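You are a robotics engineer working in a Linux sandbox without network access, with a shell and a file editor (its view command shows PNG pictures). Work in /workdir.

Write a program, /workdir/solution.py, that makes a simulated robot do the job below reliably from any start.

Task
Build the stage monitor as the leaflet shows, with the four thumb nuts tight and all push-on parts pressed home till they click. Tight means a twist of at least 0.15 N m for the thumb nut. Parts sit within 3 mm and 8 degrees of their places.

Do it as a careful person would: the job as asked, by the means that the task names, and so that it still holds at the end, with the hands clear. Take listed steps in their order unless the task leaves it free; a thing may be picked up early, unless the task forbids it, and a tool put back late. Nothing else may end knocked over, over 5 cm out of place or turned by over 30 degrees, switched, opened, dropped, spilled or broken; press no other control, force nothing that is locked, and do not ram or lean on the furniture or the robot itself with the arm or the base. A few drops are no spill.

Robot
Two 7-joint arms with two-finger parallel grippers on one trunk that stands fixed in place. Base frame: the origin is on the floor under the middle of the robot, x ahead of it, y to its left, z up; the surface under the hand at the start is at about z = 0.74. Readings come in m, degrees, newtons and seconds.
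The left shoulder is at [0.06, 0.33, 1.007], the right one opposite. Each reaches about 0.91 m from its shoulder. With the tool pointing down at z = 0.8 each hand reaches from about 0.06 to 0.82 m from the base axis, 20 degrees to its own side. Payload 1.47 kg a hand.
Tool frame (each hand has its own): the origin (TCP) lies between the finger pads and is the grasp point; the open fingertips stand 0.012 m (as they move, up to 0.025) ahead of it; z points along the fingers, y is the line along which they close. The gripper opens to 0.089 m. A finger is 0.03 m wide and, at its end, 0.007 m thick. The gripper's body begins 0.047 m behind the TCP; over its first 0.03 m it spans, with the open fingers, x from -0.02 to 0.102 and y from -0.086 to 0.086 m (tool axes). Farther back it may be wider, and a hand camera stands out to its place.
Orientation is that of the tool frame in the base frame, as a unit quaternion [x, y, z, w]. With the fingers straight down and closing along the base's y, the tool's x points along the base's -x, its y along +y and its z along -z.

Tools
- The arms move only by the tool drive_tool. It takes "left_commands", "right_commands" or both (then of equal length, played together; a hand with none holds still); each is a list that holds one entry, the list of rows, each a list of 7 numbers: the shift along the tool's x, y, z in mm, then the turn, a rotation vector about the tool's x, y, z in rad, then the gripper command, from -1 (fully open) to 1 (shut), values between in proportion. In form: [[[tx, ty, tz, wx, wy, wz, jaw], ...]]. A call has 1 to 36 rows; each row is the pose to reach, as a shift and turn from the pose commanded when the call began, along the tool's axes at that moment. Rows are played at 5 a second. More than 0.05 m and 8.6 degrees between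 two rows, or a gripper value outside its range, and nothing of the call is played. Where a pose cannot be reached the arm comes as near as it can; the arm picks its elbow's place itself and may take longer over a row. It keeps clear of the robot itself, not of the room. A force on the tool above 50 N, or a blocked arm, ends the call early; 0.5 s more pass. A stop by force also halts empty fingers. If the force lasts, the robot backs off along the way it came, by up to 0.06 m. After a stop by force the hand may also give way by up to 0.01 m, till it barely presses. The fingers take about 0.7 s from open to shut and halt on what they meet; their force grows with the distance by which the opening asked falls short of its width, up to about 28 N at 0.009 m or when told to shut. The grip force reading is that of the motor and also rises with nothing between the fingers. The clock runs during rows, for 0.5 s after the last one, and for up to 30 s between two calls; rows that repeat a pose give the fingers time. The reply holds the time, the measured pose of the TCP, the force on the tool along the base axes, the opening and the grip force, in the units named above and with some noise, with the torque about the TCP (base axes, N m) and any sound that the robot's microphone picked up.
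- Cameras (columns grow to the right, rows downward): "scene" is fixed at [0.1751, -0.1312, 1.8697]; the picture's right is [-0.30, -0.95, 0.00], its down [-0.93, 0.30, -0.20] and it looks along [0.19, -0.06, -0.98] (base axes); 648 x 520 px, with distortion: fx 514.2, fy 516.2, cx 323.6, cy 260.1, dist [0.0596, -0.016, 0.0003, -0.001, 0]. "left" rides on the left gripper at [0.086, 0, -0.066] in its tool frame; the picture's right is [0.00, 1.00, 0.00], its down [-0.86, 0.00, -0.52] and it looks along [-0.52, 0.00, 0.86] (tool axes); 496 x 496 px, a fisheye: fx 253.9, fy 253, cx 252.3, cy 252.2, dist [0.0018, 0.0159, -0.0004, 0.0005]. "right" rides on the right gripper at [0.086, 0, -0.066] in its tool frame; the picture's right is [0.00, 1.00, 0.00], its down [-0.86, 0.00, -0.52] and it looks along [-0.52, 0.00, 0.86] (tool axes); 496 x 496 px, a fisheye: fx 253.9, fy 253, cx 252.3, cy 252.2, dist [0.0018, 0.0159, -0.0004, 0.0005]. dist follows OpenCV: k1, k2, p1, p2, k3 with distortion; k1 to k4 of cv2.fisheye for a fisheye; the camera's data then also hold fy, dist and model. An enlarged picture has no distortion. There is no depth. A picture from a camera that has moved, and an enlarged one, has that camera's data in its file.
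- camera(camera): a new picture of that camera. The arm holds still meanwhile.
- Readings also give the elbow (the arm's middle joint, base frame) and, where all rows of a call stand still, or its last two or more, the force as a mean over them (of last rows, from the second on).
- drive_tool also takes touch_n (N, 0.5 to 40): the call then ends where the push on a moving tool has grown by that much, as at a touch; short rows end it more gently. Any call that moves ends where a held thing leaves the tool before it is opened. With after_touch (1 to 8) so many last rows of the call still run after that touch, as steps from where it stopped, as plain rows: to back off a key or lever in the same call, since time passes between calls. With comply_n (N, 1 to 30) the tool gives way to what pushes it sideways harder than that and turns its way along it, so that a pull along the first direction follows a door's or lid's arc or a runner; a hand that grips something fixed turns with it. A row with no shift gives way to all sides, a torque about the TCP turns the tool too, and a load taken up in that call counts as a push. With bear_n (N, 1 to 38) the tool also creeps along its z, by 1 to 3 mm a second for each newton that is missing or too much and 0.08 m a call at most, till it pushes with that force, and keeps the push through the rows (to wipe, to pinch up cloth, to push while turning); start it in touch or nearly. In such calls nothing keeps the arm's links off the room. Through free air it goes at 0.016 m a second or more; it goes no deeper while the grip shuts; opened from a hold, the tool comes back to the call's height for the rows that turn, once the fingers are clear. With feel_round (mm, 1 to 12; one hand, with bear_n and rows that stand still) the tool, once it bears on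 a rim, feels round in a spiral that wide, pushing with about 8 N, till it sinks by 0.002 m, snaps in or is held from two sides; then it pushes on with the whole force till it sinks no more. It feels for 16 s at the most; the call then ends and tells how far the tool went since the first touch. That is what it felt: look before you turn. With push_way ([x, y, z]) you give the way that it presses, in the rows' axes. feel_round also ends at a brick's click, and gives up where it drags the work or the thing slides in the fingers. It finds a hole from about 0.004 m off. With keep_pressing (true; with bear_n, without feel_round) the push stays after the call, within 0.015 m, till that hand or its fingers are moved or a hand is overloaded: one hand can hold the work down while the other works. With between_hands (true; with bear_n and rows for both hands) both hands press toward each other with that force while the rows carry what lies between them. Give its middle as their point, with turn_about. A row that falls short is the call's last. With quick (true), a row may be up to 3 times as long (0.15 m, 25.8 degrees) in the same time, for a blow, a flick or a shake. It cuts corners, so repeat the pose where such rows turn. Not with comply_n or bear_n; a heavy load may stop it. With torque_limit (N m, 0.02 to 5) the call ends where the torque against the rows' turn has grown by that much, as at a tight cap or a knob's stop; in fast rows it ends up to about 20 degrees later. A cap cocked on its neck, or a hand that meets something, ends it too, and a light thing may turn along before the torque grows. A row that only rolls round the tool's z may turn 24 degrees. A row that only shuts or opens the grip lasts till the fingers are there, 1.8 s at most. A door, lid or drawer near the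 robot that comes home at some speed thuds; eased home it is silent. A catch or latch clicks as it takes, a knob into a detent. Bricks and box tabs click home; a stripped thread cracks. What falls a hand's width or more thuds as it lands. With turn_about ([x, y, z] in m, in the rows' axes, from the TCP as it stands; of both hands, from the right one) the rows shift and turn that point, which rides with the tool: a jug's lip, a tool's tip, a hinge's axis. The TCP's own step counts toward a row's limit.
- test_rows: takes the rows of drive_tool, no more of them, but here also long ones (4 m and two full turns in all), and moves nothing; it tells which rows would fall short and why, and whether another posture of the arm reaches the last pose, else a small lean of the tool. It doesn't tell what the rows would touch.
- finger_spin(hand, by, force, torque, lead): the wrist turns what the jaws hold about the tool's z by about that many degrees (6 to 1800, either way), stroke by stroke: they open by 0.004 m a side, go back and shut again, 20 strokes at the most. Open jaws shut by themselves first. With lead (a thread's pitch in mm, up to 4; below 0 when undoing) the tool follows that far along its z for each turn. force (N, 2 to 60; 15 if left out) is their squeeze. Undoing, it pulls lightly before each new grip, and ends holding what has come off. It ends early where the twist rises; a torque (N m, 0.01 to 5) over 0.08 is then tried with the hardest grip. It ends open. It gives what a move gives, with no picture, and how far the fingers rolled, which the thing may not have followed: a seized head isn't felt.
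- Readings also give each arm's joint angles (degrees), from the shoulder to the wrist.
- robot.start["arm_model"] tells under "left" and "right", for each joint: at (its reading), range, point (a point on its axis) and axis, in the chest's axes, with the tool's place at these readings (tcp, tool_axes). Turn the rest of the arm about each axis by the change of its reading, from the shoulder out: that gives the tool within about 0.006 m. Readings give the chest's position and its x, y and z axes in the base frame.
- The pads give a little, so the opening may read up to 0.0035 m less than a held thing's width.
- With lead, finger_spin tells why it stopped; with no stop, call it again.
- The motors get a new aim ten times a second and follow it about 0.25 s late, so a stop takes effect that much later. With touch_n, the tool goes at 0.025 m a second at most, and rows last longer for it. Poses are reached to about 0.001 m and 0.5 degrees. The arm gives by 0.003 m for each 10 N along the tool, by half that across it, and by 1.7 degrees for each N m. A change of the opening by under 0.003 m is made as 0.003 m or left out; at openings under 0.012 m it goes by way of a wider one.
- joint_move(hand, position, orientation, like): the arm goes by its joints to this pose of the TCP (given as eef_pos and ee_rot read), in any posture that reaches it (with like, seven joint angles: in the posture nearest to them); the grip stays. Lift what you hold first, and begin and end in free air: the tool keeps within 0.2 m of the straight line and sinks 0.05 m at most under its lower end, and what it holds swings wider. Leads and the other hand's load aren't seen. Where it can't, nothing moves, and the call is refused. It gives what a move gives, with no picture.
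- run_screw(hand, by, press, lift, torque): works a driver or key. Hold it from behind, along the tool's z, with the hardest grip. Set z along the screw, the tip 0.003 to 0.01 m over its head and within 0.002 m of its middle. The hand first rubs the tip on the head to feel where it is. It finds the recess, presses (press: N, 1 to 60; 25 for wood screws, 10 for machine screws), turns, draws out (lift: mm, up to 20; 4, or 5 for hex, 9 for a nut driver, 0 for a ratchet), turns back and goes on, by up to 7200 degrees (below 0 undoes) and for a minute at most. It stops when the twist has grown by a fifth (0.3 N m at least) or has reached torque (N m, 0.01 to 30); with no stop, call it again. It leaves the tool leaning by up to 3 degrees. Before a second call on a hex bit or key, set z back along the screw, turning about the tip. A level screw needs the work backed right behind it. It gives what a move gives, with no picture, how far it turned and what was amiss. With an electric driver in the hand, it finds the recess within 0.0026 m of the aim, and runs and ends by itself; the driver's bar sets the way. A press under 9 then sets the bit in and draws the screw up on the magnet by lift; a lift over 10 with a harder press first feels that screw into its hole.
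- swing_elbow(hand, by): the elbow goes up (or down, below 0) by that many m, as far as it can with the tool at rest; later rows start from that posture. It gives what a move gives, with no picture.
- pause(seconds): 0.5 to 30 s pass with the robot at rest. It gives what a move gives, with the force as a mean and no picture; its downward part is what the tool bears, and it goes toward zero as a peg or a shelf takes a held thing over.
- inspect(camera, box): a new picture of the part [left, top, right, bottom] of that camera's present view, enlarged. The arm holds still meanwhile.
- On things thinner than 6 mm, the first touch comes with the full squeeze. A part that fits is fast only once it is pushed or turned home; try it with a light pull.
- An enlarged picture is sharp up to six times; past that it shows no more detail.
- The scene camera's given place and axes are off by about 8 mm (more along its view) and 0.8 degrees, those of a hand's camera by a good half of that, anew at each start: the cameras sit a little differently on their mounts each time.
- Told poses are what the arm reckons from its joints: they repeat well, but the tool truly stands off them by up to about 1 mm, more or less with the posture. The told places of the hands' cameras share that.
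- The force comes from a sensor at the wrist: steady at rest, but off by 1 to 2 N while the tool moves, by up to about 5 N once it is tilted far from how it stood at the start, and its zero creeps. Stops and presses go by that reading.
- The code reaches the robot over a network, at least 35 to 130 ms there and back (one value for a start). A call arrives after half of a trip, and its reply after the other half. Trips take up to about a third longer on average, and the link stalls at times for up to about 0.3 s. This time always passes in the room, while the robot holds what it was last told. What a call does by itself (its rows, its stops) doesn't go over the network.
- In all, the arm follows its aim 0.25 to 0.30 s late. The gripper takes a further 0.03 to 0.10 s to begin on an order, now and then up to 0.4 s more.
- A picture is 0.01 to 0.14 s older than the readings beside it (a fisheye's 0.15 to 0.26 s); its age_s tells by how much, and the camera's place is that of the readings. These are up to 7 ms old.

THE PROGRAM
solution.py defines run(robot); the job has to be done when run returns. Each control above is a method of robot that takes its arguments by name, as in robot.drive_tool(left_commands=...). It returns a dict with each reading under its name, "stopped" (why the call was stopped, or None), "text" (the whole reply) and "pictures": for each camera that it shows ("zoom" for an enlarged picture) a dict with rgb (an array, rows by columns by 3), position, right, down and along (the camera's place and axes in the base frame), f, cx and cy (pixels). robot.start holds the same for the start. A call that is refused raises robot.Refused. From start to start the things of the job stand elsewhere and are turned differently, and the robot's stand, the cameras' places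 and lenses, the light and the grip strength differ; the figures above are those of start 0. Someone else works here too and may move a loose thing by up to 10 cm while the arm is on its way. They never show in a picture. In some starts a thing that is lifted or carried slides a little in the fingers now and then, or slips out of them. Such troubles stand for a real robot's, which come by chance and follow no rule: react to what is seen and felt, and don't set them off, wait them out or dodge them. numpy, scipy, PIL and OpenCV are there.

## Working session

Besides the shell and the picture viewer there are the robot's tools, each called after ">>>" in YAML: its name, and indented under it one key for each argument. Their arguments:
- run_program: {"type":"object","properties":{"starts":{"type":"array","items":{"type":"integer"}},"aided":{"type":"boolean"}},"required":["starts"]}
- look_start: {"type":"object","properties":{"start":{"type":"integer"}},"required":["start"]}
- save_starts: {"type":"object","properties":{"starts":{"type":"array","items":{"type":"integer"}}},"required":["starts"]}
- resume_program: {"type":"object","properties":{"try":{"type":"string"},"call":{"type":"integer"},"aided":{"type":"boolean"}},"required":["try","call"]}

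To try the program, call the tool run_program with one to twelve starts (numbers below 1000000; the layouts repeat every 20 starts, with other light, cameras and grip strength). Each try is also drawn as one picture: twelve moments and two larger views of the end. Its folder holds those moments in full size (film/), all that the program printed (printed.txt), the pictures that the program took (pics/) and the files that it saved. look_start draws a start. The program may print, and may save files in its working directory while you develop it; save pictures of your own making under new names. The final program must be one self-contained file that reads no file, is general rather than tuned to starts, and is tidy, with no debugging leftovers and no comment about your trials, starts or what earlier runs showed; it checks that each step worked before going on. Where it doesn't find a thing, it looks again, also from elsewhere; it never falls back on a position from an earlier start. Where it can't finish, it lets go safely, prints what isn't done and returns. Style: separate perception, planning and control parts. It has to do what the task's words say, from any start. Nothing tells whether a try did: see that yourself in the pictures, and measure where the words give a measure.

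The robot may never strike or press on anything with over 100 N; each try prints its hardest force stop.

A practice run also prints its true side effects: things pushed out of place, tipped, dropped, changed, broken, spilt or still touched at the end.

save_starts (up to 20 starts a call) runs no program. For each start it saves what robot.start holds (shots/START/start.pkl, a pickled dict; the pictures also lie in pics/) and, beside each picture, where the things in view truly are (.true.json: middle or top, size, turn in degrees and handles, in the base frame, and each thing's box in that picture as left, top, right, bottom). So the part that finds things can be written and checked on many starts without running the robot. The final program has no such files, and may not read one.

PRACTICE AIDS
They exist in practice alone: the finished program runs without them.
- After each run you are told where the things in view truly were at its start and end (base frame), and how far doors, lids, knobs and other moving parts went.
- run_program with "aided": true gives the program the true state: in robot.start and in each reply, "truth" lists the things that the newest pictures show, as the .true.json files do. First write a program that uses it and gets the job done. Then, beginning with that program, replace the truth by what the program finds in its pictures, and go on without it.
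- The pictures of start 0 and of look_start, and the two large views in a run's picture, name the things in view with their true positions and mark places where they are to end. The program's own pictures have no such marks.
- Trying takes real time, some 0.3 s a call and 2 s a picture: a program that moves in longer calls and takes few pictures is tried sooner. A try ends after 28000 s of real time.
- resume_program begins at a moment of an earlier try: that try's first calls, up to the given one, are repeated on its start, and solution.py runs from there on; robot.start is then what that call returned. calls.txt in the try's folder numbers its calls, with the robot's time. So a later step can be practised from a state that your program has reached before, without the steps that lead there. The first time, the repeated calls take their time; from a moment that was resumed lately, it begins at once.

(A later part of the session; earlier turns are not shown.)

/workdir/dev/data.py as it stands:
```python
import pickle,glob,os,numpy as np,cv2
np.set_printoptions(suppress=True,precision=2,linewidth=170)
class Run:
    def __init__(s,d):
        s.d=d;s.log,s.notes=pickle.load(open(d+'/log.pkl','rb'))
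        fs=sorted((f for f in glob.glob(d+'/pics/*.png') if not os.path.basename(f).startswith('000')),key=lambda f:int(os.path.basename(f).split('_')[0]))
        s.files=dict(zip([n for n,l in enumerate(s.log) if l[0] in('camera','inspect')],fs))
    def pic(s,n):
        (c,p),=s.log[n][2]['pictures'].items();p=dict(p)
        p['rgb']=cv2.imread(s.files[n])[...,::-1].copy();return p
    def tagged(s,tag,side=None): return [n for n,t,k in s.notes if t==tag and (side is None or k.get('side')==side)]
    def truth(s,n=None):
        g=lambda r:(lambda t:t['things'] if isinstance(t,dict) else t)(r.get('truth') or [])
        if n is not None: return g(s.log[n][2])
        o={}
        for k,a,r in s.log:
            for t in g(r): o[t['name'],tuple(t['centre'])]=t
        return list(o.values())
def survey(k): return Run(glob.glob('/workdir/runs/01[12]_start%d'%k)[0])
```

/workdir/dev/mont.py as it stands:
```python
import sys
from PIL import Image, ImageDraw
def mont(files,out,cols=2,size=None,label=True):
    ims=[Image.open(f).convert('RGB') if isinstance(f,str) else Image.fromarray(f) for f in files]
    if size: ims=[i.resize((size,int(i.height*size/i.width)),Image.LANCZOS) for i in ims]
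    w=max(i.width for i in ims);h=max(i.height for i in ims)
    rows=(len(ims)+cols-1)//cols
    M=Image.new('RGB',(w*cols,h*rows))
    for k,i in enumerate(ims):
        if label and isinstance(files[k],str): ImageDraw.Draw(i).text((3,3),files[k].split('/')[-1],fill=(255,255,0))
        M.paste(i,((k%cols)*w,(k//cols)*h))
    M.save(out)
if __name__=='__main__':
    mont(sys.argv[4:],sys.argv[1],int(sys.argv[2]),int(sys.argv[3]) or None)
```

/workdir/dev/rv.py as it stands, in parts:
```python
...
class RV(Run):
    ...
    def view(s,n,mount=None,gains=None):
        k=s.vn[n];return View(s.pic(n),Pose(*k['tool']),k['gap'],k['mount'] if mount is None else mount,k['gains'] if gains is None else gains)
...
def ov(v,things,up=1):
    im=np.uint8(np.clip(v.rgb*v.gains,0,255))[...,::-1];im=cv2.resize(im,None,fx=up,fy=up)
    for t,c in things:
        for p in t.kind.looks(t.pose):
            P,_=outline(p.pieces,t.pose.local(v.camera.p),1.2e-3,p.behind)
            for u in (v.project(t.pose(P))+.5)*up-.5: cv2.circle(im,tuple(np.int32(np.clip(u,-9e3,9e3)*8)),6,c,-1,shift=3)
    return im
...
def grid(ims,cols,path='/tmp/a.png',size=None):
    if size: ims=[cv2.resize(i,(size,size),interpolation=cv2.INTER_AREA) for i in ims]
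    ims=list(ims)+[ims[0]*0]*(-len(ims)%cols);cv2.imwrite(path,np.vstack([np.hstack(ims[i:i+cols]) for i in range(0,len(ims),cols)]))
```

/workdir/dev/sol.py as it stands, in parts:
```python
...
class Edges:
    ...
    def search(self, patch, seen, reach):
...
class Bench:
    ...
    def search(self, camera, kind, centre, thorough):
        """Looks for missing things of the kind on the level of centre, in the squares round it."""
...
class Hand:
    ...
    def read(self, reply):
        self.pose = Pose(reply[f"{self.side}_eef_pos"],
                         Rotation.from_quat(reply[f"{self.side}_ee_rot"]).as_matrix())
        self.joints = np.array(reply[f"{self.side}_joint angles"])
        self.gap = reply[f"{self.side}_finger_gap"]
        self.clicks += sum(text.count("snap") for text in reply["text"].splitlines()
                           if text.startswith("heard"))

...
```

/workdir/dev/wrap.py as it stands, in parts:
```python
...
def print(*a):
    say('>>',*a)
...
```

>>> run_program:
  starts: [76,77,79,80,81,83,85,86,87,88,90,91]
  aided: true

```text
start 76: the program ran to its end; ended at 2712 s after 1227 calls; force stops 0; side effects: none; picture: runs/020_start76/film.png
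truly, at the start (base frame, m): woofer gasket middle [0.349, 0.151, 0.755], turned -90.0 degrees; yellow-cone woofer middle [0.499, 0.182, 0.782], turned 171.0 degrees; dome tweeter middle [0.537, -0.445, 0.763], turned -90.0 degrees; port tube middle [0.537, -0.525, 0.774], turned -90.0 degrees; port tube middle [0.549, -0.605, 0.764], turned 11.0 degrees; thumb nut middle [0.431, -0.655, 0.746], turned -59.0 degrees; thumb nut middle [0.39, -0.539, 0.751], turned -33.0 degrees; thumb nut middle [0.349, -0.545, 0.751], turned -109.0 degrees; thumb nut middle [0.38, -0.598, 0.751], turned -90.0 degrees; tweeter horn middle [0.455, -0.445, 0.757], turned -90.0 degrees; guard bar middle [0.47, 0.053, 0.771], turned -90.0 degrees; guard bar middle [0.47, 0.011, 0.771], turned -90.0 degrees; rubber bumper middle [0.344, -0.47, 0.753], turned -97.0 degrees; rubber bumper middle [0.318, -0.427, 0.753], turned -5.0 degrees; rubber bumper middle [0.307, -0.555, 0.753], turned 153.0 degrees; rubber bumper middle [0.31, -0.598, 0.753], turned -90.0 degrees
truly, at the end (base frame, m): woofer gasket middle [0.441, -0.142, 0.842], turned -180.0 degrees; yellow-cone woofer middle [0.458, -0.011, 0.81], turned 173.0 degrees; dome tweeter middle [0.537, -0.445, 0.763], turned -90.0 degrees; port tube middle [0.502, -0.287, 0.82], turned -146.0 degrees; port tube middle [0.378, -0.287, 0.82], turned -164.0 degrees; thumb nut middle [0.431, -0.655, 0.746], turned -59.0 degrees; thumb nut middle [0.39, -0.539, 0.751], turned -33.0 degrees; thumb nut middle [0.349, -0.545, 0.751], turned -109.0 degrees; thumb nut middle [0.38, -0.598, 0.751], turned -90.0 degrees; tweeter horn middle [0.453, -0.447, 0.757], turned -89.0 degrees; guard bar middle [0.47, 0.053, 0.771], turned -90.0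 degrees; guard bar middle [0.47, 0.02, 0.773], turned -90.0 degrees; rubber bumper middle [0.344, -0.47, 0.753], turned -97.0 degrees; rubber bumper middle [0.318, -0.427, 0.753], turned -5.0 degrees; rubber bumper middle [0.307, -0.555, 0.753], turned 153.0 degrees; rubber bumper middle [0.31, -0.598, 0.753], turned -90.0 degrees

start 77: the program ran to its end; ended at 3980 s after 2463 calls; force stops 0; side effects: none; picture: runs/020_start77/film.png
truly, at the start (base frame, m): woofer gasket middle [0.449, 0.101, 0.755], turned -90.0 degrees; yellow-cone woofer middle [0.603, 0.133, 0.782], turned -106.0 degrees; dome tweeter middle [0.637, -0.495, 0.763], turned -90.0 degrees; port tube middle [0.637, -0.575, 0.774], turned -90.0 degrees; port tube middle [0.652, -0.646, 0.764], turned 103.0 degrees; thumb nut middle [0.438, -0.493, 0.751], turned -41.0 degrees; thumb nut middle [0.515, -0.574, 0.751], turned 13.0 degrees; thumb nut middle [0.483, -0.656, 0.751], turned -88.0 degrees; thumb nut middle [0.6, -0.644, 0.751], turned -69.0 degrees; tweeter horn middle [0.555, -0.495, 0.757], turned -90.0 degrees; guard bar middle [0.57, 0.003, 0.771], turned -90.0 degrees; guard bar middle [0.57, -0.039, 0.771], turned -90.0 degrees; rubber bumper middle [0.466, -0.712, 0.748], turned 66.0 degrees; rubber bumper middle [0.387, -0.495, 0.753], turned -30.0 degrees; rubber bumper middle [0.393, -0.565, 0.753], turned -135.0 degrees; rubber bumper middle [0.41, -0.648, 0.753], turned -90.0 degrees
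truly, at the end (base frame, m): woofer gasket middle [0.541, -0.193, 0.842], turned 180.0 degrees; yellow-cone woofer middle [0.54, -0.192, 0.836], turned -90.0 degrees; dome tweeter middle [0.637, -0.495, 0.763], turned -90.0 degrees; port tube middle [0.478, -0.337, 0.82], turned -31.0 degrees; port tube middle [0.602, -0.337, 0.82], turned -106.0 degrees; thumb nut middle [0.494, -0.238, 0.854], turned -36.0 degrees; thumb nut middle [0.585, -0.148, 0.854], turned 26.0 degrees; thumb nut middle [0.495, -0.147, 0.854], turned -28.0 degrees; thumb nut middle [0.556, -0.494, 0.755], turned -97.0 degrees; tweeter horn middle [0.555, -0.495, 0.757], turned -90.0 degrees; guard bar middle [0.57, 0.003, 0.771], turned -90.0 degrees; guard bar middle [0.57, -0.039, 0.771], turned -90.0 degrees; rubber bumper middle [0.466, -0.712, 0.748], turned 66.0 degrees; rubber bumper middle [0.387, -0.495, 0.753], turned -30.0 degrees; rubber bumper middle [0.393, -0.565, 0.753], turned -135.0 degrees; rubber bumper middle [0.41, -0.648, 0.753], turned -90.0 degrees

start 79: the program ran to its end; ended at 2667 s after 1409 calls; force stops 0; side effects: none; picture: runs/020_start79/film.png
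truly, at the start (base frame, m): woofer gasket middle [0.399, 0.147, 0.755], turned -88.0 degrees; yellow-cone woofer middle [0.55, 0.151, 0.782], turned -88.0 degrees; dome tweeter middle [0.587, -0.445, 0.763], turned -90.0 degrees; port tube middle [0.581, -0.505, 0.764], turned 166.0 degrees; port tube middle [0.587, -0.6, 0.774], turned -90.0 degrees; thumb nut middle [0.359, -0.474, 0.751], turned 154.0 degrees; thumb nut middle [0.43, -0.486, 0.751], turned -90.0 degrees; thumb nut middle [0.468, -0.503, 0.751], turned -122.0 degrees; thumb nut middle [0.541, -0.534, 0.751], turned -103.0 degrees; tweeter horn middle [0.505, -0.445, 0.757], turned -90.0 degrees; guard bar middle [0.522, 0.052, 0.771], turned -88.0 degrees; guard bar middle [0.523, 0.01, 0.771], turned -88.0 degrees; rubber bumper middle [0.34, -0.658, 0.748], turned -130.0 degrees; rubber bumper middle [0.516, -0.667, 0.748], turned -8.0 degrees; rubber bumper middle [0.36, -0.542, 0.753], turned -90.0 degrees; rubber bumper middle [0.36, -0.598, 0.753], turned -90.0 degrees
truly, at the end (base frame, m): woofer gasket middle [0.466, 0.004, 0.785], turned 75.0 degrees; yellow-cone woofer middle [0.55, 0.151, 0.782], turned -88.0 degrees; dome tweeter middle [0.587, -0.445, 0.763], turned -90.0 degrees; port tube middle [0.428, -0.287, 0.82], turned -132.0 degrees; port tube middle [0.552, -0.287, 0.82], turned 43.0 degrees; thumb nut middle [0.359, -0.474, 0.751], turned 154.0 degrees; thumb nut middle [0.43, -0.486, 0.751], turned -90.0 degrees; thumb nut middle [0.468, -0.503, 0.751], turned -122.0 degrees; thumb nut middle [0.542, -0.534, 0.751], turned -103.0 degrees; tweeter horn middle [0.505, -0.445, 0.757], turned -90.0 degrees; guard bar middle [0.522, 0.052, 0.771], turned -88.0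 degrees; guard bar middle [0.523, 0.01, 0.771], turned -88.0 degrees; rubber bumper middle [0.34, -0.658, 0.748], turned -130.0 degrees; rubber bumper middle [0.516, -0.667, 0.748], turned -8.0 degrees; rubber bumper middle [0.36, -0.542, 0.753], turned -90.0 degrees; rubber bumper middle [0.36, -0.598, 0.753], turned -90.0 degrees

start 80: the program ran to its end; ended at 4561 s after 1609 calls; force stops 0; side effects: none; picture: runs/020_start80/film.png
truly, at the start (base frame, m): woofer gasket middle [0.36, 0.139, 0.755], turned -88.0 degrees; yellow-cone woofer middle [0.542, 0.184, 0.782], turned 74.0 degrees; dome tweeter middle [0.537, -0.445, 0.763], turned -90.0 degrees; port tube middle [0.561, -0.535, 0.764], turned -94.0 degrees; port tube middle [0.546, -0.609, 0.764], turned 167.0 degrees; thumb nut middle [0.416, -0.473, 0.751], turned -49.0 degrees; thumb nut middle [0.297, -0.553, 0.751], turned -41.0 degrees; thumb nut middle [0.372, -0.562, 0.751], turned 29.0 degrees; thumb nut middle [0.495, -0.547, 0.751], turned -12.0 degrees; tweeter horn middle [0.39, -0.67, 0.752], turned -9.0 degrees; guard bar middle [0.435, 0.063, 0.751], turned 113.0 degrees; guard bar middle [0.485, 0.002, 0.771], turned -88.0 degrees; rubber bumper middle [0.31, -0.43, 0.753], turned -90.0 degrees; rubber bumper middle [0.31, -0.486, 0.753], turned -90.0 degrees; rubber bumper middle [0.425, -0.563, 0.753], turned 146.0 degrees; rubber bumper middle [0.28, -0.621, 0.753], turned -123.0 degrees
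truly, at the end (base frame, m): woofer gasket middle [0.438, -0.144, 0.842], turned -90.0 degrees; yellow-cone woofer middle [0.44, -0.143, 0.836], turned 0.0 degrees; dome tweeter middle [0.44, -0.266, 0.838], turned -18.0 degrees; port tube middle [0.378, -0.288, 0.82], turned -105.0 degrees; port tube middle [0.502, -0.287, 0.82], turned -43.0 degrees; thumb nut middle [0.394, -0.189, 0.854], turned 17.0 degrees; thumb nut middle [0.394, -0.098, 0.854], turned -24.0 degrees; thumb nut middle [0.484, -0.098, 0.854], turned 110.0 degrees; thumb nut middle [0.342, -0.557, 0.755], turned -26.0 degrees; tweeter horn middle [0.44, -0.266, 0.852], turned 96.0 degrees; guard bar middle [0.439, -0.167, 0.852], turned -90.0 degrees; guard bar middle [0.483, -0.032, 0.765], turned -89.0 degrees; rubber bumper middle [0.425, -0.563, 0.753], turned 146.0 degrees; rubber bumper middle [0.28, -0.621, 0.753], turned -123.0 degrees; red fuse middle [0.479, -0.611, 0.754], turned 151.0 degrees; monitor cabinet middle [0.44, -0.206, 0.798], turned -90.0 degrees

start 81: the program ran to its end; ended at 4052 s after 1839 calls; force stops 0; side effects: none; picture: runs/020_start81/film.png
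truly, at the start (base frame, m): woofer gasket middle [0.472, 0.137, 0.755], turned -90.0 degrees; yellow-cone woofer middle [0.643, 0.121, 0.782], turned 86.0 degrees; dome tweeter middle [0.637, -0.445, 0.763], turned -90.0 degrees; port tube middle [0.644, -0.55, 0.764], turned -155.0 degrees; port tube middle [0.637, -0.6, 0.774], turned -90.0 degrees; thumb nut middle [0.48, -0.43, 0.751], turned -90.0 degrees; thumb nut middle [0.421, -0.532, 0.751], turned -10.0 degrees; thumb nut middle [0.471, -0.587, 0.751], turned -19.0 degrees; thumb nut middle [0.586, -0.618, 0.751], turned 67.0 degrees; tweeter horn middle [0.56, -0.457, 0.757], turned 31.0 degrees; guard bar middle [0.593, 0.039, 0.771], turned -90.0 degrees; guard bar middle [0.593, -0.003, 0.771], turned -90.0 degrees; rubber bumper middle [0.383, -0.444, 0.753], turned -2.0 degrees; rubber bumper middle [0.438, -0.463, 0.753], turned -178.0 degrees; rubber bumper middle [0.382, -0.554, 0.753], turned -39.0 degrees; rubber bumper middle [0.457, -0.529, 0.753], turned 1.0 degrees
truly, at the end (base frame, m): woofer gasket middle [0.54, -0.144, 0.842], turned 180.0 degrees; yellow-cone woofer middle [0.592, -0.008, 0.831], turned 85.0 degrees; dome tweeter middle [0.637, -0.445, 0.763], turned -90.0 degrees; port tube middle [0.478, -0.287, 0.82], turned -77.0 degrees; port tube middle [0.517, -0.411, 0.767], turned -33.0 degrees; thumb nut middle [0.479, -0.43, 0.751], turned -91.0 degrees; thumb nut middle [0.421, -0.532, 0.751], turned -10.0 degrees; thumb nut middle [0.471, -0.587, 0.751], turned -19.0 degrees; thumb nut middle [0.586, -0.618, 0.751], turned 67.0 degrees; tweeter horn middle [0.56, -0.457, 0.757], turned 31.0 degrees; guard bar middle [0.593, 0.039, 0.771], turned -90.0 degrees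; guard bar middle [0.593, -0.004, 0.771], turned -90.0 degrees; rubber bumper middle [0.383, -0.444, 0.753], turned -2.0 degrees; rubber bumper middle [0.438, -0.463, 0.753], turned -178.0 degrees; rubber bumper middle [0.382, -0.554, 0.753], turned -39.0 degrees; rubber bumper middle [0.457, -0.529, 0.753], turned 1.0 degrees

start 83: the program ran to its end; ended at 3896 s after 1311 calls; force stops 0; side effects: none; picture: runs/020_start83/film.png
truly, at the start (base frame, m): woofer gasket middle [0.41, 0.152, 0.755], turned -94.0 degrees; yellow-cone woofer middle [0.561, 0.142, 0.782], turned -94.0 degrees; dome tweeter middle [0.587, -0.445, 0.763], turned -90.0 degrees; port tube middle [0.603, -0.529, 0.764], turned 153.0 degrees; port tube middle [0.587, -0.6, 0.774], turned -90.0 degrees; thumb nut middle [0.43, -0.43, 0.751], turned -90.0 degrees; thumb nut middle [0.43, -0.486, 0.751], turned -90.0 degrees; thumb nut middle [0.457, -0.551, 0.751], turned 100.0 degrees; thumb nut middle [0.43, -0.598, 0.751], turned -90.0 degrees; tweeter horn middle [0.482, -0.456, 0.757], turned -91.0 degrees; guard bar middle [0.524, 0.046, 0.771], turned -94.0 degrees; guard bar middle [0.522, 0.004, 0.771], turned -94.0 degrees; rubber bumper middle [0.456, -0.667, 0.748], turned -13.0 degrees; rubber bumper middle [0.375, -0.472, 0.753], turned -40.0 degrees; rubber bumper middle [0.402, -0.547, 0.753], turned 4.0 degrees; rubber bumper middle [0.357, -0.566, 0.753], turned 10.0 degrees
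truly, at the end (base frame, m): woofer gasket middle [0.487, -0.142, 0.842], turned -89.0 degrees; yellow-cone woofer middle [0.488, -0.143, 0.836], turned -90.0 degrees; dome tweeter middle [0.489, -0.265, 0.838], turned -62.0 degrees; port tube middle [0.551, -0.286, 0.82], turned -132.0 degrees; port tube middle [0.427, -0.287, 0.82], turned -104.0 degrees; thumb nut middle [0.442, -0.098, 0.854], turned -11.0 degrees; thumb nut middle [0.533, -0.188, 0.854], turned -177.0 degrees; thumb nut middle [0.443, -0.188, 0.854], turned 108.0 degrees; thumb nut middle [0.532, -0.097, 0.854], turned 20.0 degrees; tweeter horn middle [0.489, -0.264, 0.852], turned -89.0 degrees; guard bar middle [0.523, 0.042, 0.773], turned -94.0 degrees; guard bar middle [0.488, -0.165, 0.852], turned -89.0 degrees; rubber bumper middle [0.456, -0.667, 0.748], turned -13.0 degrees; rubber bumper middle [0.375, -0.472, 0.753], turned -40.0 degrees; rubber bumper middle [0.402, -0.547, 0.753], turned 4.0 degrees; rubber bumper middle [0.357, -0.566, 0.753], turned 10.0 degrees

start 85: the program ran to its end; ended at 4193 s after 2310 calls; force stops 2, the hardest at 50 N; side effects: none; picture: runs/020_start85/film.png
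truly, at the start (base frame, m): woofer gasket middle [0.419, 0.087, 0.755], turned -91.0 degrees; yellow-cone woofer middle [0.571, 0.083, 0.782], turned -91.0 degrees; dome tweeter middle [0.587, -0.495, 0.763], turned -90.0 degrees; port tube middle [0.582, -0.556, 0.764], turned 30.0 degrees; port tube middle [0.555, -0.659, 0.764], turned 84.0 degrees; thumb nut middle [0.43, -0.48, 0.751], turned -90.0 degrees; thumb nut middle [0.468, -0.616, 0.751], turned -163.0 degrees; thumb nut middle [0.6, -0.621, 0.751], turned -20.0 degrees; thumb nut middle [0.514, -0.615, 0.751], turned -85.0 degrees; tweeter horn middle [0.505, -0.495, 0.757], turned -90.0 degrees; guard bar middle [0.538, -0.014, 0.771], turned -91.0 degrees; guard bar middle [0.537, -0.056, 0.771], turned -91.0 degrees; rubber bumper middle [0.36, -0.48, 0.753], turned -90.0 degrees; rubber bumper middle [0.37, -0.721, 0.748], turned -48.0 degrees; rubber bumper middle [0.349, -0.597, 0.753], turned -25.0 degrees; rubber bumper middle [0.36, -0.648, 0.753], turned -90.0 degrees
truly, at the end (base frame, m): woofer gasket middle [0.488, -0.193, 0.842], turned -89.0 degrees; yellow-cone woofer middle [0.488, -0.193, 0.836], turned -90.0 degrees; dome tweeter middle [0.489, -0.314, 0.838], turned -96.0 degrees; port tube middle [0.427, -0.337, 0.82], turned -106.0 degrees; port tube middle [0.551, -0.335, 0.82], turned 121.0 degrees; thumb nut middle [0.442, -0.147, 0.854], turned -135.0 degrees; thumb nut middle [0.533, -0.146, 0.854], turned -62.0 degrees; thumb nut middle [0.443, -0.238, 0.854], turned 36.0 degrees; thumb nut middle [0.534, -0.237, 0.854], turned -22.0 degrees; tweeter horn middle [0.489, -0.314, 0.852], turned -77.0 degrees; guard bar middle [0.488, -0.215, 0.852], turned -89.0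 degrees; guard bar middle [0.488, -0.169, 0.852], turned -89.0 degrees; rubber bumper middle [0.361, -0.481, 0.753], turned -90.0 degrees; rubber bumper middle [0.37, -0.721, 0.748], turned -48.0 degrees; rubber bumper middle [0.35, -0.598, 0.753], turned -25.0 degrees; rubber bumper middle [0.361, -0.649, 0.753], turned -90.0 degrees

start 86: the program ran to its end; ended at 2892 s after 1341 calls; force stops 0; side effects: none; picture: runs/020_start86/film.png
truly, at the start (base frame, m): woofer gasket middle [0.446, 0.098, 0.755], turned -92.0 degrees; yellow-cone woofer middle [0.598, 0.093, 0.782], turned -92.0 degrees; dome tweeter middle [0.637, -0.495, 0.763], turned -90.0 degrees; port tube middle [0.637, -0.575, 0.774], turned -90.0 degrees; port tube middle [0.622, -0.634, 0.764], turned -179.0 degrees; thumb nut middle [0.47, -0.486, 0.751], turned -162.0 degrees; thumb nut middle [0.45, -0.547, 0.751], turned -31.0 degrees; thumb nut middle [0.511, -0.621, 0.751], turned 154.0 degrees; thumb nut middle [0.49, -0.676, 0.751], turned -72.0 degrees; tweeter horn middle [0.538, -0.518, 0.757], turned 157.0 degrees; guard bar middle [0.528, 0.007, 0.751], turned 0.0 degrees; guard bar middle [0.562, -0.046, 0.771], turned -92.0 degrees; rubber bumper middle [0.41, -0.48, 0.753], turned -90.0 degrees; rubber bumper middle [0.491, -0.721, 0.748], turned 32.0 degrees; rubber bumper middle [0.426, -0.637, 0.753], turned -145.0 degrees; rubber bumper middle [0.38, -0.666, 0.753], turned 140.0 degrees
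truly, at the end (base frame, m): woofer gasket middle [0.536, -0.196, 0.842], turned -89.0 degrees; yellow-cone woofer middle [0.535, -0.195, 0.836], turned -89.0 degrees; dome tweeter middle [0.538, -0.317, 0.838], turned 28.0 degrees; port tube middle [0.476, -0.34, 0.82], turned -30.0 degrees; port tube middle [0.6, -0.338, 0.82], turned -99.0 degrees; thumb nut middle [0.579, -0.149, 0.854], turned -162.0 degrees; thumb nut middle [0.49, -0.241, 0.854], turned -42.0 degrees; thumb nut middle [0.542, -0.516, 0.755], turned 178.0 degrees; thumb nut middle [0.489, -0.151, 0.854], turned -39.0 degrees; tweeter horn middle [0.537, -0.317, 0.852], turned -153.0 degrees; guard bar middle [0.535, -0.218, 0.852], turned -89.0 degrees; guard bar middle [0.527, -0.193, 0.85], turned -100.0 degrees; rubber bumper middle [0.41, -0.48, 0.753], turned -90.0 degrees; rubber bumper middle [0.491, -0.721, 0.748], turned 32.0 degrees; rubber bumper middle [0.426, -0.637, 0.753], turned -145.0 degrees; rubber bumper middle [0.38, -0.666, 0.753], turned 140.0 degrees

start 87: the program ran to its end; ended at 3174 s after 1081 calls; force stops 0; side effects: none; picture: runs/020_start87/film.png
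truly, at the start (base frame, m): woofer gasket middle [0.459, 0.063, 0.755], turned -95.0 degrees; yellow-cone woofer middle [0.61, 0.049, 0.782], turned -95.0 degrees; dome tweeter middle [0.637, -0.545, 0.763], turned -90.0 degrees; port tube middle [0.637, -0.625, 0.774], turned -90.0 degrees; port tube middle [0.663, -0.695, 0.764], turned 86.0 degrees; thumb nut middle [0.446, -0.767, 0.746], turned 42.0 degrees; thumb nut middle [0.396, -0.653, 0.751], turned -132.0 degrees; thumb nut middle [0.591, -0.602, 0.751], turned 172.0 degrees; thumb nut middle [0.596, -0.705, 0.751], turned -114.0 degrees; tweeter horn middle [0.555, -0.545, 0.757], turned -90.0 degrees; guard bar middle [0.57, -0.046, 0.771], turned -95.0 degrees; guard bar middle [0.566, -0.088, 0.771], turned -95.0 degrees; rubber bumper middle [0.41, -0.53, 0.753], turned -90.0 degrees; rubber bumper middle [0.42, -0.582, 0.753], turned -157.0 degrees; rubber bumper middle [0.463, -0.684, 0.753], turned 134.0 degrees; rubber bumper middle [0.519, -0.606, 0.753], turned -171.0 degrees
truly, at the end (base frame, m): woofer gasket middle [0.539, -0.245, 0.842], turned -90.0 degrees; yellow-cone woofer middle [0.539, -0.243, 0.836], turned -90.0 degrees; dome tweeter middle [0.627, -0.574, 0.763], turned -91.0 degrees; port tube middle [0.477, -0.388, 0.82], turned -16.0 degrees; port tube middle [0.601, -0.388, 0.82], turned -34.0 degrees; thumb nut middle [0.494, -0.289, 0.854], turned 98.0 degrees; thumb nut middle [0.585, -0.29, 0.854], turned -54.0 degrees; thumb nut middle [0.585, -0.199, 0.854], turned -48.0 degrees; thumb nut middle [0.494, -0.199, 0.854], turned -82.0 degrees; tweeter horn middle [0.555, -0.545, 0.757], turned -90.0 degrees; guard bar middle [0.57, -0.046, 0.771], turned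 -95.0 degrees; guard bar middle [0.566, -0.088, 0.771], turned -95.0 degrees; rubber bumper middle [0.41, -0.53, 0.753], turned -90.0 degrees; rubber bumper middle [0.42, -0.582, 0.753], turned -157.0 degrees; rubber bumper middle [0.463, -0.684, 0.753], turned 134.0 degrees; rubber bumper middle [0.519, -0.606, 0.753], turned -171.0 degrees

start 88: the program ran to its end; ended at 2716 s after 1500 calls; force stops 0; side effects: none; picture: runs/020_start88/film.png
truly, at the start (base frame, m): woofer gasket middle [0.353, 0.188, 0.755], turned -89.0 degrees; yellow-cone woofer middle [0.518, 0.217, 0.782], turned 101.0 degrees; dome tweeter middle [0.537, -0.395, 0.763], turned -90.0 degrees; port tube middle [0.537, -0.475, 0.774], turned -90.0 degrees; port tube middle [0.537, -0.55, 0.774], turned -90.0 degrees; thumb nut middle [0.462, -0.62, 0.746], turned -89.0 degrees; thumb nut middle [0.598, -0.537, 0.746], turned 53.0 degrees; thumb nut middle [0.312, -0.57, 0.751], turned -172.0 degrees; thumb nut middle [0.41, -0.54, 0.751], turned 129.0 degrees; tweeter horn middle [0.455, -0.395, 0.757], turned -90.0 degrees; guard bar middle [0.477, 0.093, 0.771], turned -89.0 degrees; guard bar middle [0.478, 0.051, 0.771], turned -89.0 degrees; rubber bumper middle [0.34, -0.386, 0.753], turned -148.0 degrees; rubber bumper middle [0.387, -0.4, 0.753], turned 146.0 degrees; rubber bumper middle [0.484, -0.575, 0.753], turned 93.0 degrees; rubber bumper middle [0.486, -0.46, 0.753], turned 48.0 degrees
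truly, at the end (base frame, m): woofer gasket middle [0.406, 0.008, 0.836], turned -86.0 degrees; yellow-cone woofer middle [0.518, 0.217, 0.782], turned 101.0 degrees; dome tweeter middle [0.537, -0.395, 0.763], turned -90.0 degrees; port tube middle [0.375, -0.232, 0.82], turned -102.0 degrees; port tube middle [0.499, -0.23, 0.82], turned -107.0 degrees; thumb nut middle [0.462, -0.62, 0.746], turned -89.0 degrees; thumb nut middle [0.598, -0.537, 0.746], turned 53.0 degrees; thumb nut middle [0.312, -0.57, 0.751], turned -172.0 degrees; thumb nut middle [0.41, -0.54, 0.751], turned 129.0 degrees; tweeter horn middle [0.454, -0.393, 0.757], turned -89.0 degrees; guard bar middle [0.477, 0.093, 0.771], turned -89.0 degrees; guard bar middle [0.478, 0.051, 0.771], turned -89.0 degrees; rubber bumper middle [0.34, -0.386, 0.753], turned -148.0 degrees; rubber bumper middle [0.387, -0.4, 0.753], turned 146.0 degrees; rubber bumper middle [0.484, -0.575, 0.753], turned 93.0 degrees; rubber bumper middle [0.487, -0.459, 0.753], turned 48.0 degrees

start 90: the program ran to its end; ended at 4011 s after 1784 calls; force stops 0; side effects: none; picture: runs/020_start90/film.png
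truly, at the start (base frame, m): woofer gasket middle [0.424, 0.152, 0.755], turned -91.0 degrees; yellow-cone woofer middle [0.576, 0.151, 0.782], turned -91.0 degrees; dome tweeter middle [0.587, -0.445, 0.763], turned -90.0 degrees; port tube middle [0.587, -0.525, 0.774], turned -90.0 degrees; port tube middle [0.587, -0.6, 0.774], turned -90.0 degrees; thumb nut middle [0.408, -0.444, 0.751], turned 68.0 degrees; thumb nut middle [0.541, -0.57, 0.751], turned -172.0 degrees; thumb nut middle [0.43, -0.542, 0.751], turned -90.0 degrees; thumb nut middle [0.43, -0.598, 0.751], turned -90.0 degrees; tweeter horn middle [0.495, -0.471, 0.757], turned 0.0 degrees; guard bar middle [0.544, 0.053, 0.771], turned -91.0 degrees; guard bar middle [0.544, 0.011, 0.771], turned -91.0 degrees; rubber bumper middle [0.36, -0.43, 0.753], turned -90.0 degrees; rubber bumper middle [0.542, -0.671, 0.748], turned 135.0 degrees; rubber bumper middle [0.369, -0.526, 0.753], turned 8.0 degrees; rubber bumper middle [0.388, -0.596, 0.753], turned -3.0 degrees
truly, at the end (base frame, m): woofer gasket middle [0.489, -0.144, 0.842], turned -90.0 degrees; yellow-cone woofer middle [0.539, -0.002, 0.831], turned -105.0 degrees; dome tweeter middle [0.587, -0.445, 0.763], turned -90.0 degrees; port tube middle [0.552, -0.287, 0.82], turned -75.0 degrees; port tube middle [0.428, -0.287, 0.82], turned 0.0 degrees; thumb nut middle [0.408, -0.444, 0.751], turned 68.0 degrees; thumb nut middle [0.541, -0.57, 0.751], turned -172.0 degrees; thumb nut middle [0.43, -0.542, 0.751], turned -90.0 degrees; thumb nut middle [0.43, -0.598, 0.751], turned -90.0 degrees; tweeter horn middle [0.495, -0.471, 0.757], turned 0.0 degrees; guard bar middle [0.544, 0.053, 0.771], turned -91.0 degrees;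 guard bar middle [0.544, 0.011, 0.771], turned -91.0 degrees; rubber bumper middle [0.36, -0.43, 0.753], turned -90.0 degrees; rubber bumper middle [0.542, -0.671, 0.748], turned 135.0 degrees; rubber bumper middle [0.369, -0.526, 0.753], turned 8.0 degrees; rubber bumper middle [0.388, -0.596, 0.753], turned -3.0 degrees

start 91: the program ran to its end; ended at 3259 s after 1044 calls; force stops 0; side effects: none; picture: runs/020_start91/film.png
truly, at the start (base frame, m): woofer gasket middle [0.349, 0.21, 0.755], turned -96.0 degrees; yellow-cone woofer middle [0.5, 0.195, 0.782], turned -96.0 degrees; dome tweeter middle [0.537, -0.395, 0.763], turned -90.0 degrees; port tube middle [0.545, -0.489, 0.764], turned 5.0 degrees; port tube middle [0.537, -0.55, 0.774], turned -90.0 degrees; thumb nut middle [0.285, -0.431, 0.751], turned -80.0 degrees; thumb nut middle [0.386, -0.505, 0.751], turned -118.0 degrees; thumb nut middle [0.333, -0.532, 0.751], turned -57.0 degrees; thumb nut middle [0.488, -0.498, 0.751], turned 123.0 degrees; tweeter horn middle [0.386, -0.406, 0.757], turned 21.0 degrees; guard bar middle [0.46, 0.101, 0.771], turned -96.0 degrees; guard bar middle [0.456, 0.059, 0.771], turned -96.0 degrees; rubber bumper middle [0.305, -0.39, 0.753], turned 90.0 degrees; rubber bumper middle [0.337, -0.616, 0.748], turned -87.0 degrees; rubber bumper middle [0.331, -0.474, 0.753], turned 73.0 degrees; rubber bumper middle [0.433, -0.504, 0.753], turned -21.0 degrees
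truly, at the end (base frame, m): woofer gasket middle [0.436, -0.094, 0.842], turned 90.0 degrees; yellow-cone woofer middle [0.435, -0.094, 0.836], turned -90.0 degrees; dome tweeter middle [0.537, -0.395, 0.763], turned -90.0 degrees; port tube middle [0.497, -0.238, 0.82], turned 92.0 degrees; port tube middle [0.373, -0.237, 0.82], turned -70.0 degrees; thumb nut middle [0.481, -0.139, 0.854], turned -32.0 degrees; thumb nut middle [0.481, -0.048, 0.854], turned -127.0 degrees; thumb nut middle [0.391, -0.048, 0.854], turned 123.0 degrees; thumb nut middle [0.39, -0.139, 0.854], turned 138.0 degrees; tweeter horn middle [0.387, -0.406, 0.757], turned 21.0 degrees; guard bar middle [0.462, 0.109, 0.777], turned -98.0 degrees; guard bar middle [0.456, 0.059, 0.771], turned -96.0 degrees; rubber bumper middle [0.306, -0.389, 0.753], turned 88.0 degrees; rubber bumper middle [0.337, -0.616, 0.748], turned -87.0 degrees; rubber bumper middle [0.331, -0.474, 0.753], turned 73.0 degrees; rubber bumper middle [0.433, -0.504, 0.753], turned -21.0 degrees
```

```bash
cd /workdir; cat > dev/drops.py <<'EOF'
import re,glob,sys,collections
T=collections.defaultdict(list)
for f in sorted(glob.glob('/workdir/runs/%s_start*/log.txt'%sys.argv[1])):
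    s=f.split('start')[1].split('/')[0];L=[l[2:].rstrip() for l in open(f,errors='ignore') if l.startswith('# ')];blk=[];o=[]
    for l in L:
        blk.append(l)
        if l.startswith('STEP'):
            d=[x for x in blk if x.startswith('DROPPED')];ms=[x.split(': ',1)[1][:38] for x in blk if x.startswith('>>') and 'on purpose' not in x]
            k=' '.join(l.split()[2:-1]);ok='OK' in l
            if d: T[k].append((s,ok,int(l.split()[-1])))
            if ms or not ok: print(s,l,'row'+d[0].split('row')[1][:3] if d else 'NO DROP',ms)
            blk=[]
    print(s,'--',[l for l in L if l.startswith(('OUT','wall','Trace'))])
for k,v in T.items(): print(k,'%d/%d'%(sum(x[1] for x in v),len(v)),sorted(x[2] for x in v if x[1]))
EOF
python3 dev/drops.py 020
```

```text
76 STEP FAILED woofer 2160 row 11 ['it is nowhere to be seen', 'the fingers met something on the way d', 'out of time', 'out of time']
76 -- ['wall 7218 sim 2712 calls 1227']
77 STEP OK thumb nut 1695 row 7  ['it is no longer where it was']
77 STEP FAILED thumb nut 1410 NO DROP ['no hand can get a grip on it', 'it is no longer where it was', 'no hand can get a grip on it', 'no hand can get a grip on it', 'no hand can get a grip on it']
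77 -- ['OUT OF TIME', 'wall 7958 sim 3970 calls 2463']
79 STEP FAILED gasket 2300 row 12 ['it is nowhere to be seen', 'it is nowhere to be seen', 'it is nowhere to be seen', 'it is nowhere to be seen']
79 -- ['wall 6980 sim 2666 calls 1409']
80 STEP OK thumb nut 319 NO DROP ['it is no longer where it was']
80 STEP FAILED thumb nut 177 NO DROP ['the left arm refused a move: it found ', 'the left arm refused a move: it found ', 'the left arm refused a move: it found ', 'the left arm refused a move: it found ', 'the left arm refused a move: it found ']
80 -- ['OUT OF TIME', 'wall 10058 sim 4560 calls 1604']
81 STEP FAILED port tube 153 row 12 ['no hand can get a grip on it', 'no hand can get a grip on it', 'no hand can get a grip on it', 'no hand can get a grip on it']
81 STEP FAILED woofer 3542 row 6  ['it is nowhere to be seen', 'it is nowhere to be seen', 'out of time', 'out of time']
81 -- ['wall 9411 sim 4052 calls 1839']
83 STEP FAILED thumb nut 1265 row 3  ['it turns without getting tight', 'it turns without getting tight', 'it turns without getting tight', 'it turns without getting tight']
83 -- ['OUT OF TIME', 'wall 8304 sim 3895 calls 1311']
85 STEP OK tweeter 196 row 8  ["the right hand's move ended early: sto"]
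85 STEP OK horn 226 row 6  ['it did not click']
85 STEP FAILED level knob 1951 row 12 ['it does not go into its seat', 'it does not go into its seat', 'no hand can get a grip on it', 'no hand can get a grip on it']
85 -- ['OUT OF TIME', 'wall 8886 sim 4193 calls 2310']
86 STEP OK port tube 248 row 8  ['it is no longer where it was']
86 STEP OK thumb nut 460 row 5  ['it is no longer where it was', 'it is no longer where it was']
86 STEP OK thumb nut 293 NO DROP ['the fingers did not close on it']
86 STEP FAILED thumb nut 256 NO DROP ['it is no longer where it was', 'it is no longer where it was', 'the left arm refused a move: it found ', 'the left arm refused a move: it found ', 'the left arm refused a move: it found ']
86 STEP FAILED guard bar 401 NO DROP ['no hand can get a grip on it', 'no hand can get a grip on it', 'no hand can get a grip on it', 'no hand can get a grip on it', 'out of time']
86 -- ['OUT OF TIME', 'wall 7027 sim 2892 calls 1338']
87 STEP OK gasket 692 row 11 ['the fingers did not close on it', 'it is nowhere to be seen']
87 STEP OK thumb nut 325 row 7  ['the hand met something on the way down']
87 STEP FAILED thumb nut 1258 row 9  ['it turns without getting tight', 'it turns without getting tight', 'it turns without getting tight', 'it turns without getting tight']
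87 -- ['OUT OF TIME', 'wall 6494 sim 3174 calls 1081']
88 STEP OK port tube 217 row 5  ['it is no longer where it was', 'it is no longer where it was']
88 STEP FAILED gasket 2263 row 12 ['it is nowhere to be seen', 'it is nowhere to be seen', 'it is nowhere to be seen', 'it is nowhere to be seen']
88 -- ['wall 7180 sim 2705 calls 1500']
90 STEP FAILED woofer 3511 row 7  ['it is nowhere to be seen', 'it is nowhere to be seen', 'out of time', 'out of time']
90 -- ['wall 9419 sim 4011 calls 1784']
91 STEP OK gasket 770 row 12 ['it is nowhere to be seen']
91 STEP FAILED thumb nut 1272 row 5  ['it turns without getting tight', 'it turns without getting tight', 'it turns without getting tight', 'it turns without getting tight']
91 -- ['OUT OF TIME', 'wall 6732 sim 3258 calls 1044']
port tube 14/15 [115, 120, 123, 124, 140, 140, 141, 143, 147, 167, 200, 201, 217, 248]
gasket 8/10 [102, 103, 107, 112, 121, 127, 692, 770]
woofer 3/6 [118, 121, 157]
thumb nut 13/16 [269, 273, 280, 287, 297, 298, 303, 315, 325, 460, 484, 489, 1695]
tweeter 4/4 [118, 120, 126, 196]
guard bar 2/2 [300, 2633]
horn 2/2 [117, 226]
fuse 1/1 [225]
level knob 0/1 []
```

```bash
cd /workdir/dev; cat > /tmp/v.py <<'EOF'
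from rv import *
import re
ims=[]
for s,k in ((76,'woofer'),(81,'woofer'),(90,'woofer'),(79,'gasket'),(88,'gasket'),(87,'gasket'),(91,'gasket'),(81,'port tube')):
    f='/workdir/runs/020_start%d'%s;t=open(f+'/log.txt',errors='ignore').read();i=t.rindex('DROPPED '+k)
    n=int(re.search(r'\n(\d+) ',t[i:])[1]);r=RV(f)
    cams=[m for m in sorted(r.vn) if m>n and r.log[m][0]=='camera'];m=cams[0]
    im=ov(r.view(m),[]);cv2.putText(im,'%d %s %d'%(s,k,m),(5,20),0,.7,(255,255,255),2);ims.append(im)
    print(s,m,[(x['name'],x['centre'],x.get('size'),x.get('tilt')) for x in r.truth(m) if ('cone' if k=='woofer' else k) in x['name']])
grid(ims,4)
EOF
./py /tmp/v.py; cd ..; grep -a -h -m1 REFUSED runs/020_start8[06]/log.txt; grep -a -h "held thing left" runs/01[6-9]*/log.txt | grep -a ">>" | cut -c1-100 | sort | uniq -c
```

```text
76 413 [('yellow-cone woofer', [0.457, -0.012, 0.812], [0.114, 0.114, 0.074], 23)]
81 453 [('yellow-cone woofer', [0.592, -0.008, 0.831], [0.114, 0.114, 0.074], 0)]
90 409 [('yellow-cone woofer', [0.539, -0.002, 0.831], [0.114, 0.114, 0.074], 0)]
79 283 [('woofer gasket', [0.466, 0.004, 0.785], [0.114, 0.114, 0.005], 149)]
88 370 [('woofer gasket', [0.406, 0.008, 0.836], [0.114, 0.114, 0.005], 45)]
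87 228 [('woofer gasket', [0.486, -0.096, 0.778], [0.114, 0.114, 0.005], 25)]
91 230 [('woofer gasket', [0.413, 0.051, 0.799], [0.114, 0.114, 0.005], 41)]
81 221 [('port tube', [0.478, -0.287, 0.82], [0.042, 0.042, 0.059], 0), ('port tube', [0.517, -0.411, 0.767], [0.042, 0.042, 0.059], 94)]
# REFUSED joint_move it found no way there; nothing moved
# REFUSED joint_move it found no way there; nothing moved
      1 # >> gasket: the left hand's move ended early: stopped in row 10 (left hand): the held thing left th
      1 # >> gasket: the left hand's move ended early: stopped in row 16 (left hand): the held thing left th
      1 # >> gasket: the left hand's move ended early: stopped in row 17 (left hand): the held thing left th
      1 # >> gasket: the left hand's move ended early: stopped in row 18 (left hand): the held thing left th
      1 # >> gasket: the left hand's move ended early: stopped in row 27 (left hand): the held thing left th
      1 # >> gasket: the left hand's move ended early: stopped in row 7 (left hand): the held thing left the
      1 # >> letting go: the left hand's move ended early: stopped in row 18 (left hand): the held thing lef
      1 # >> port tube: the right hand stopped in row 10 (right hand): the held thing left the tool; the com
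      1 # >> tweeter: the right hand stopped in row 4 (right hand): the held thing left the tool; the comman
      1 # >> tweeter: the right hand stopped in row 6 (right hand): the held thing left the tool; the comman
      2 # >> tweeter: the right hand's move ended early: stopped in row 1 (right hand): the held thing left 
     10 # >> tweeter: the right hand's move ended early: stopped in row 2 (right hand): the held thing left 
      1 # >> tweeter: the right hand's move ended early: stopped in row 5 (right hand): the held thing left 
      1 # >> woofer: the left hand's move ended early: stopped in row 7 (left hand): the held thing left the
```

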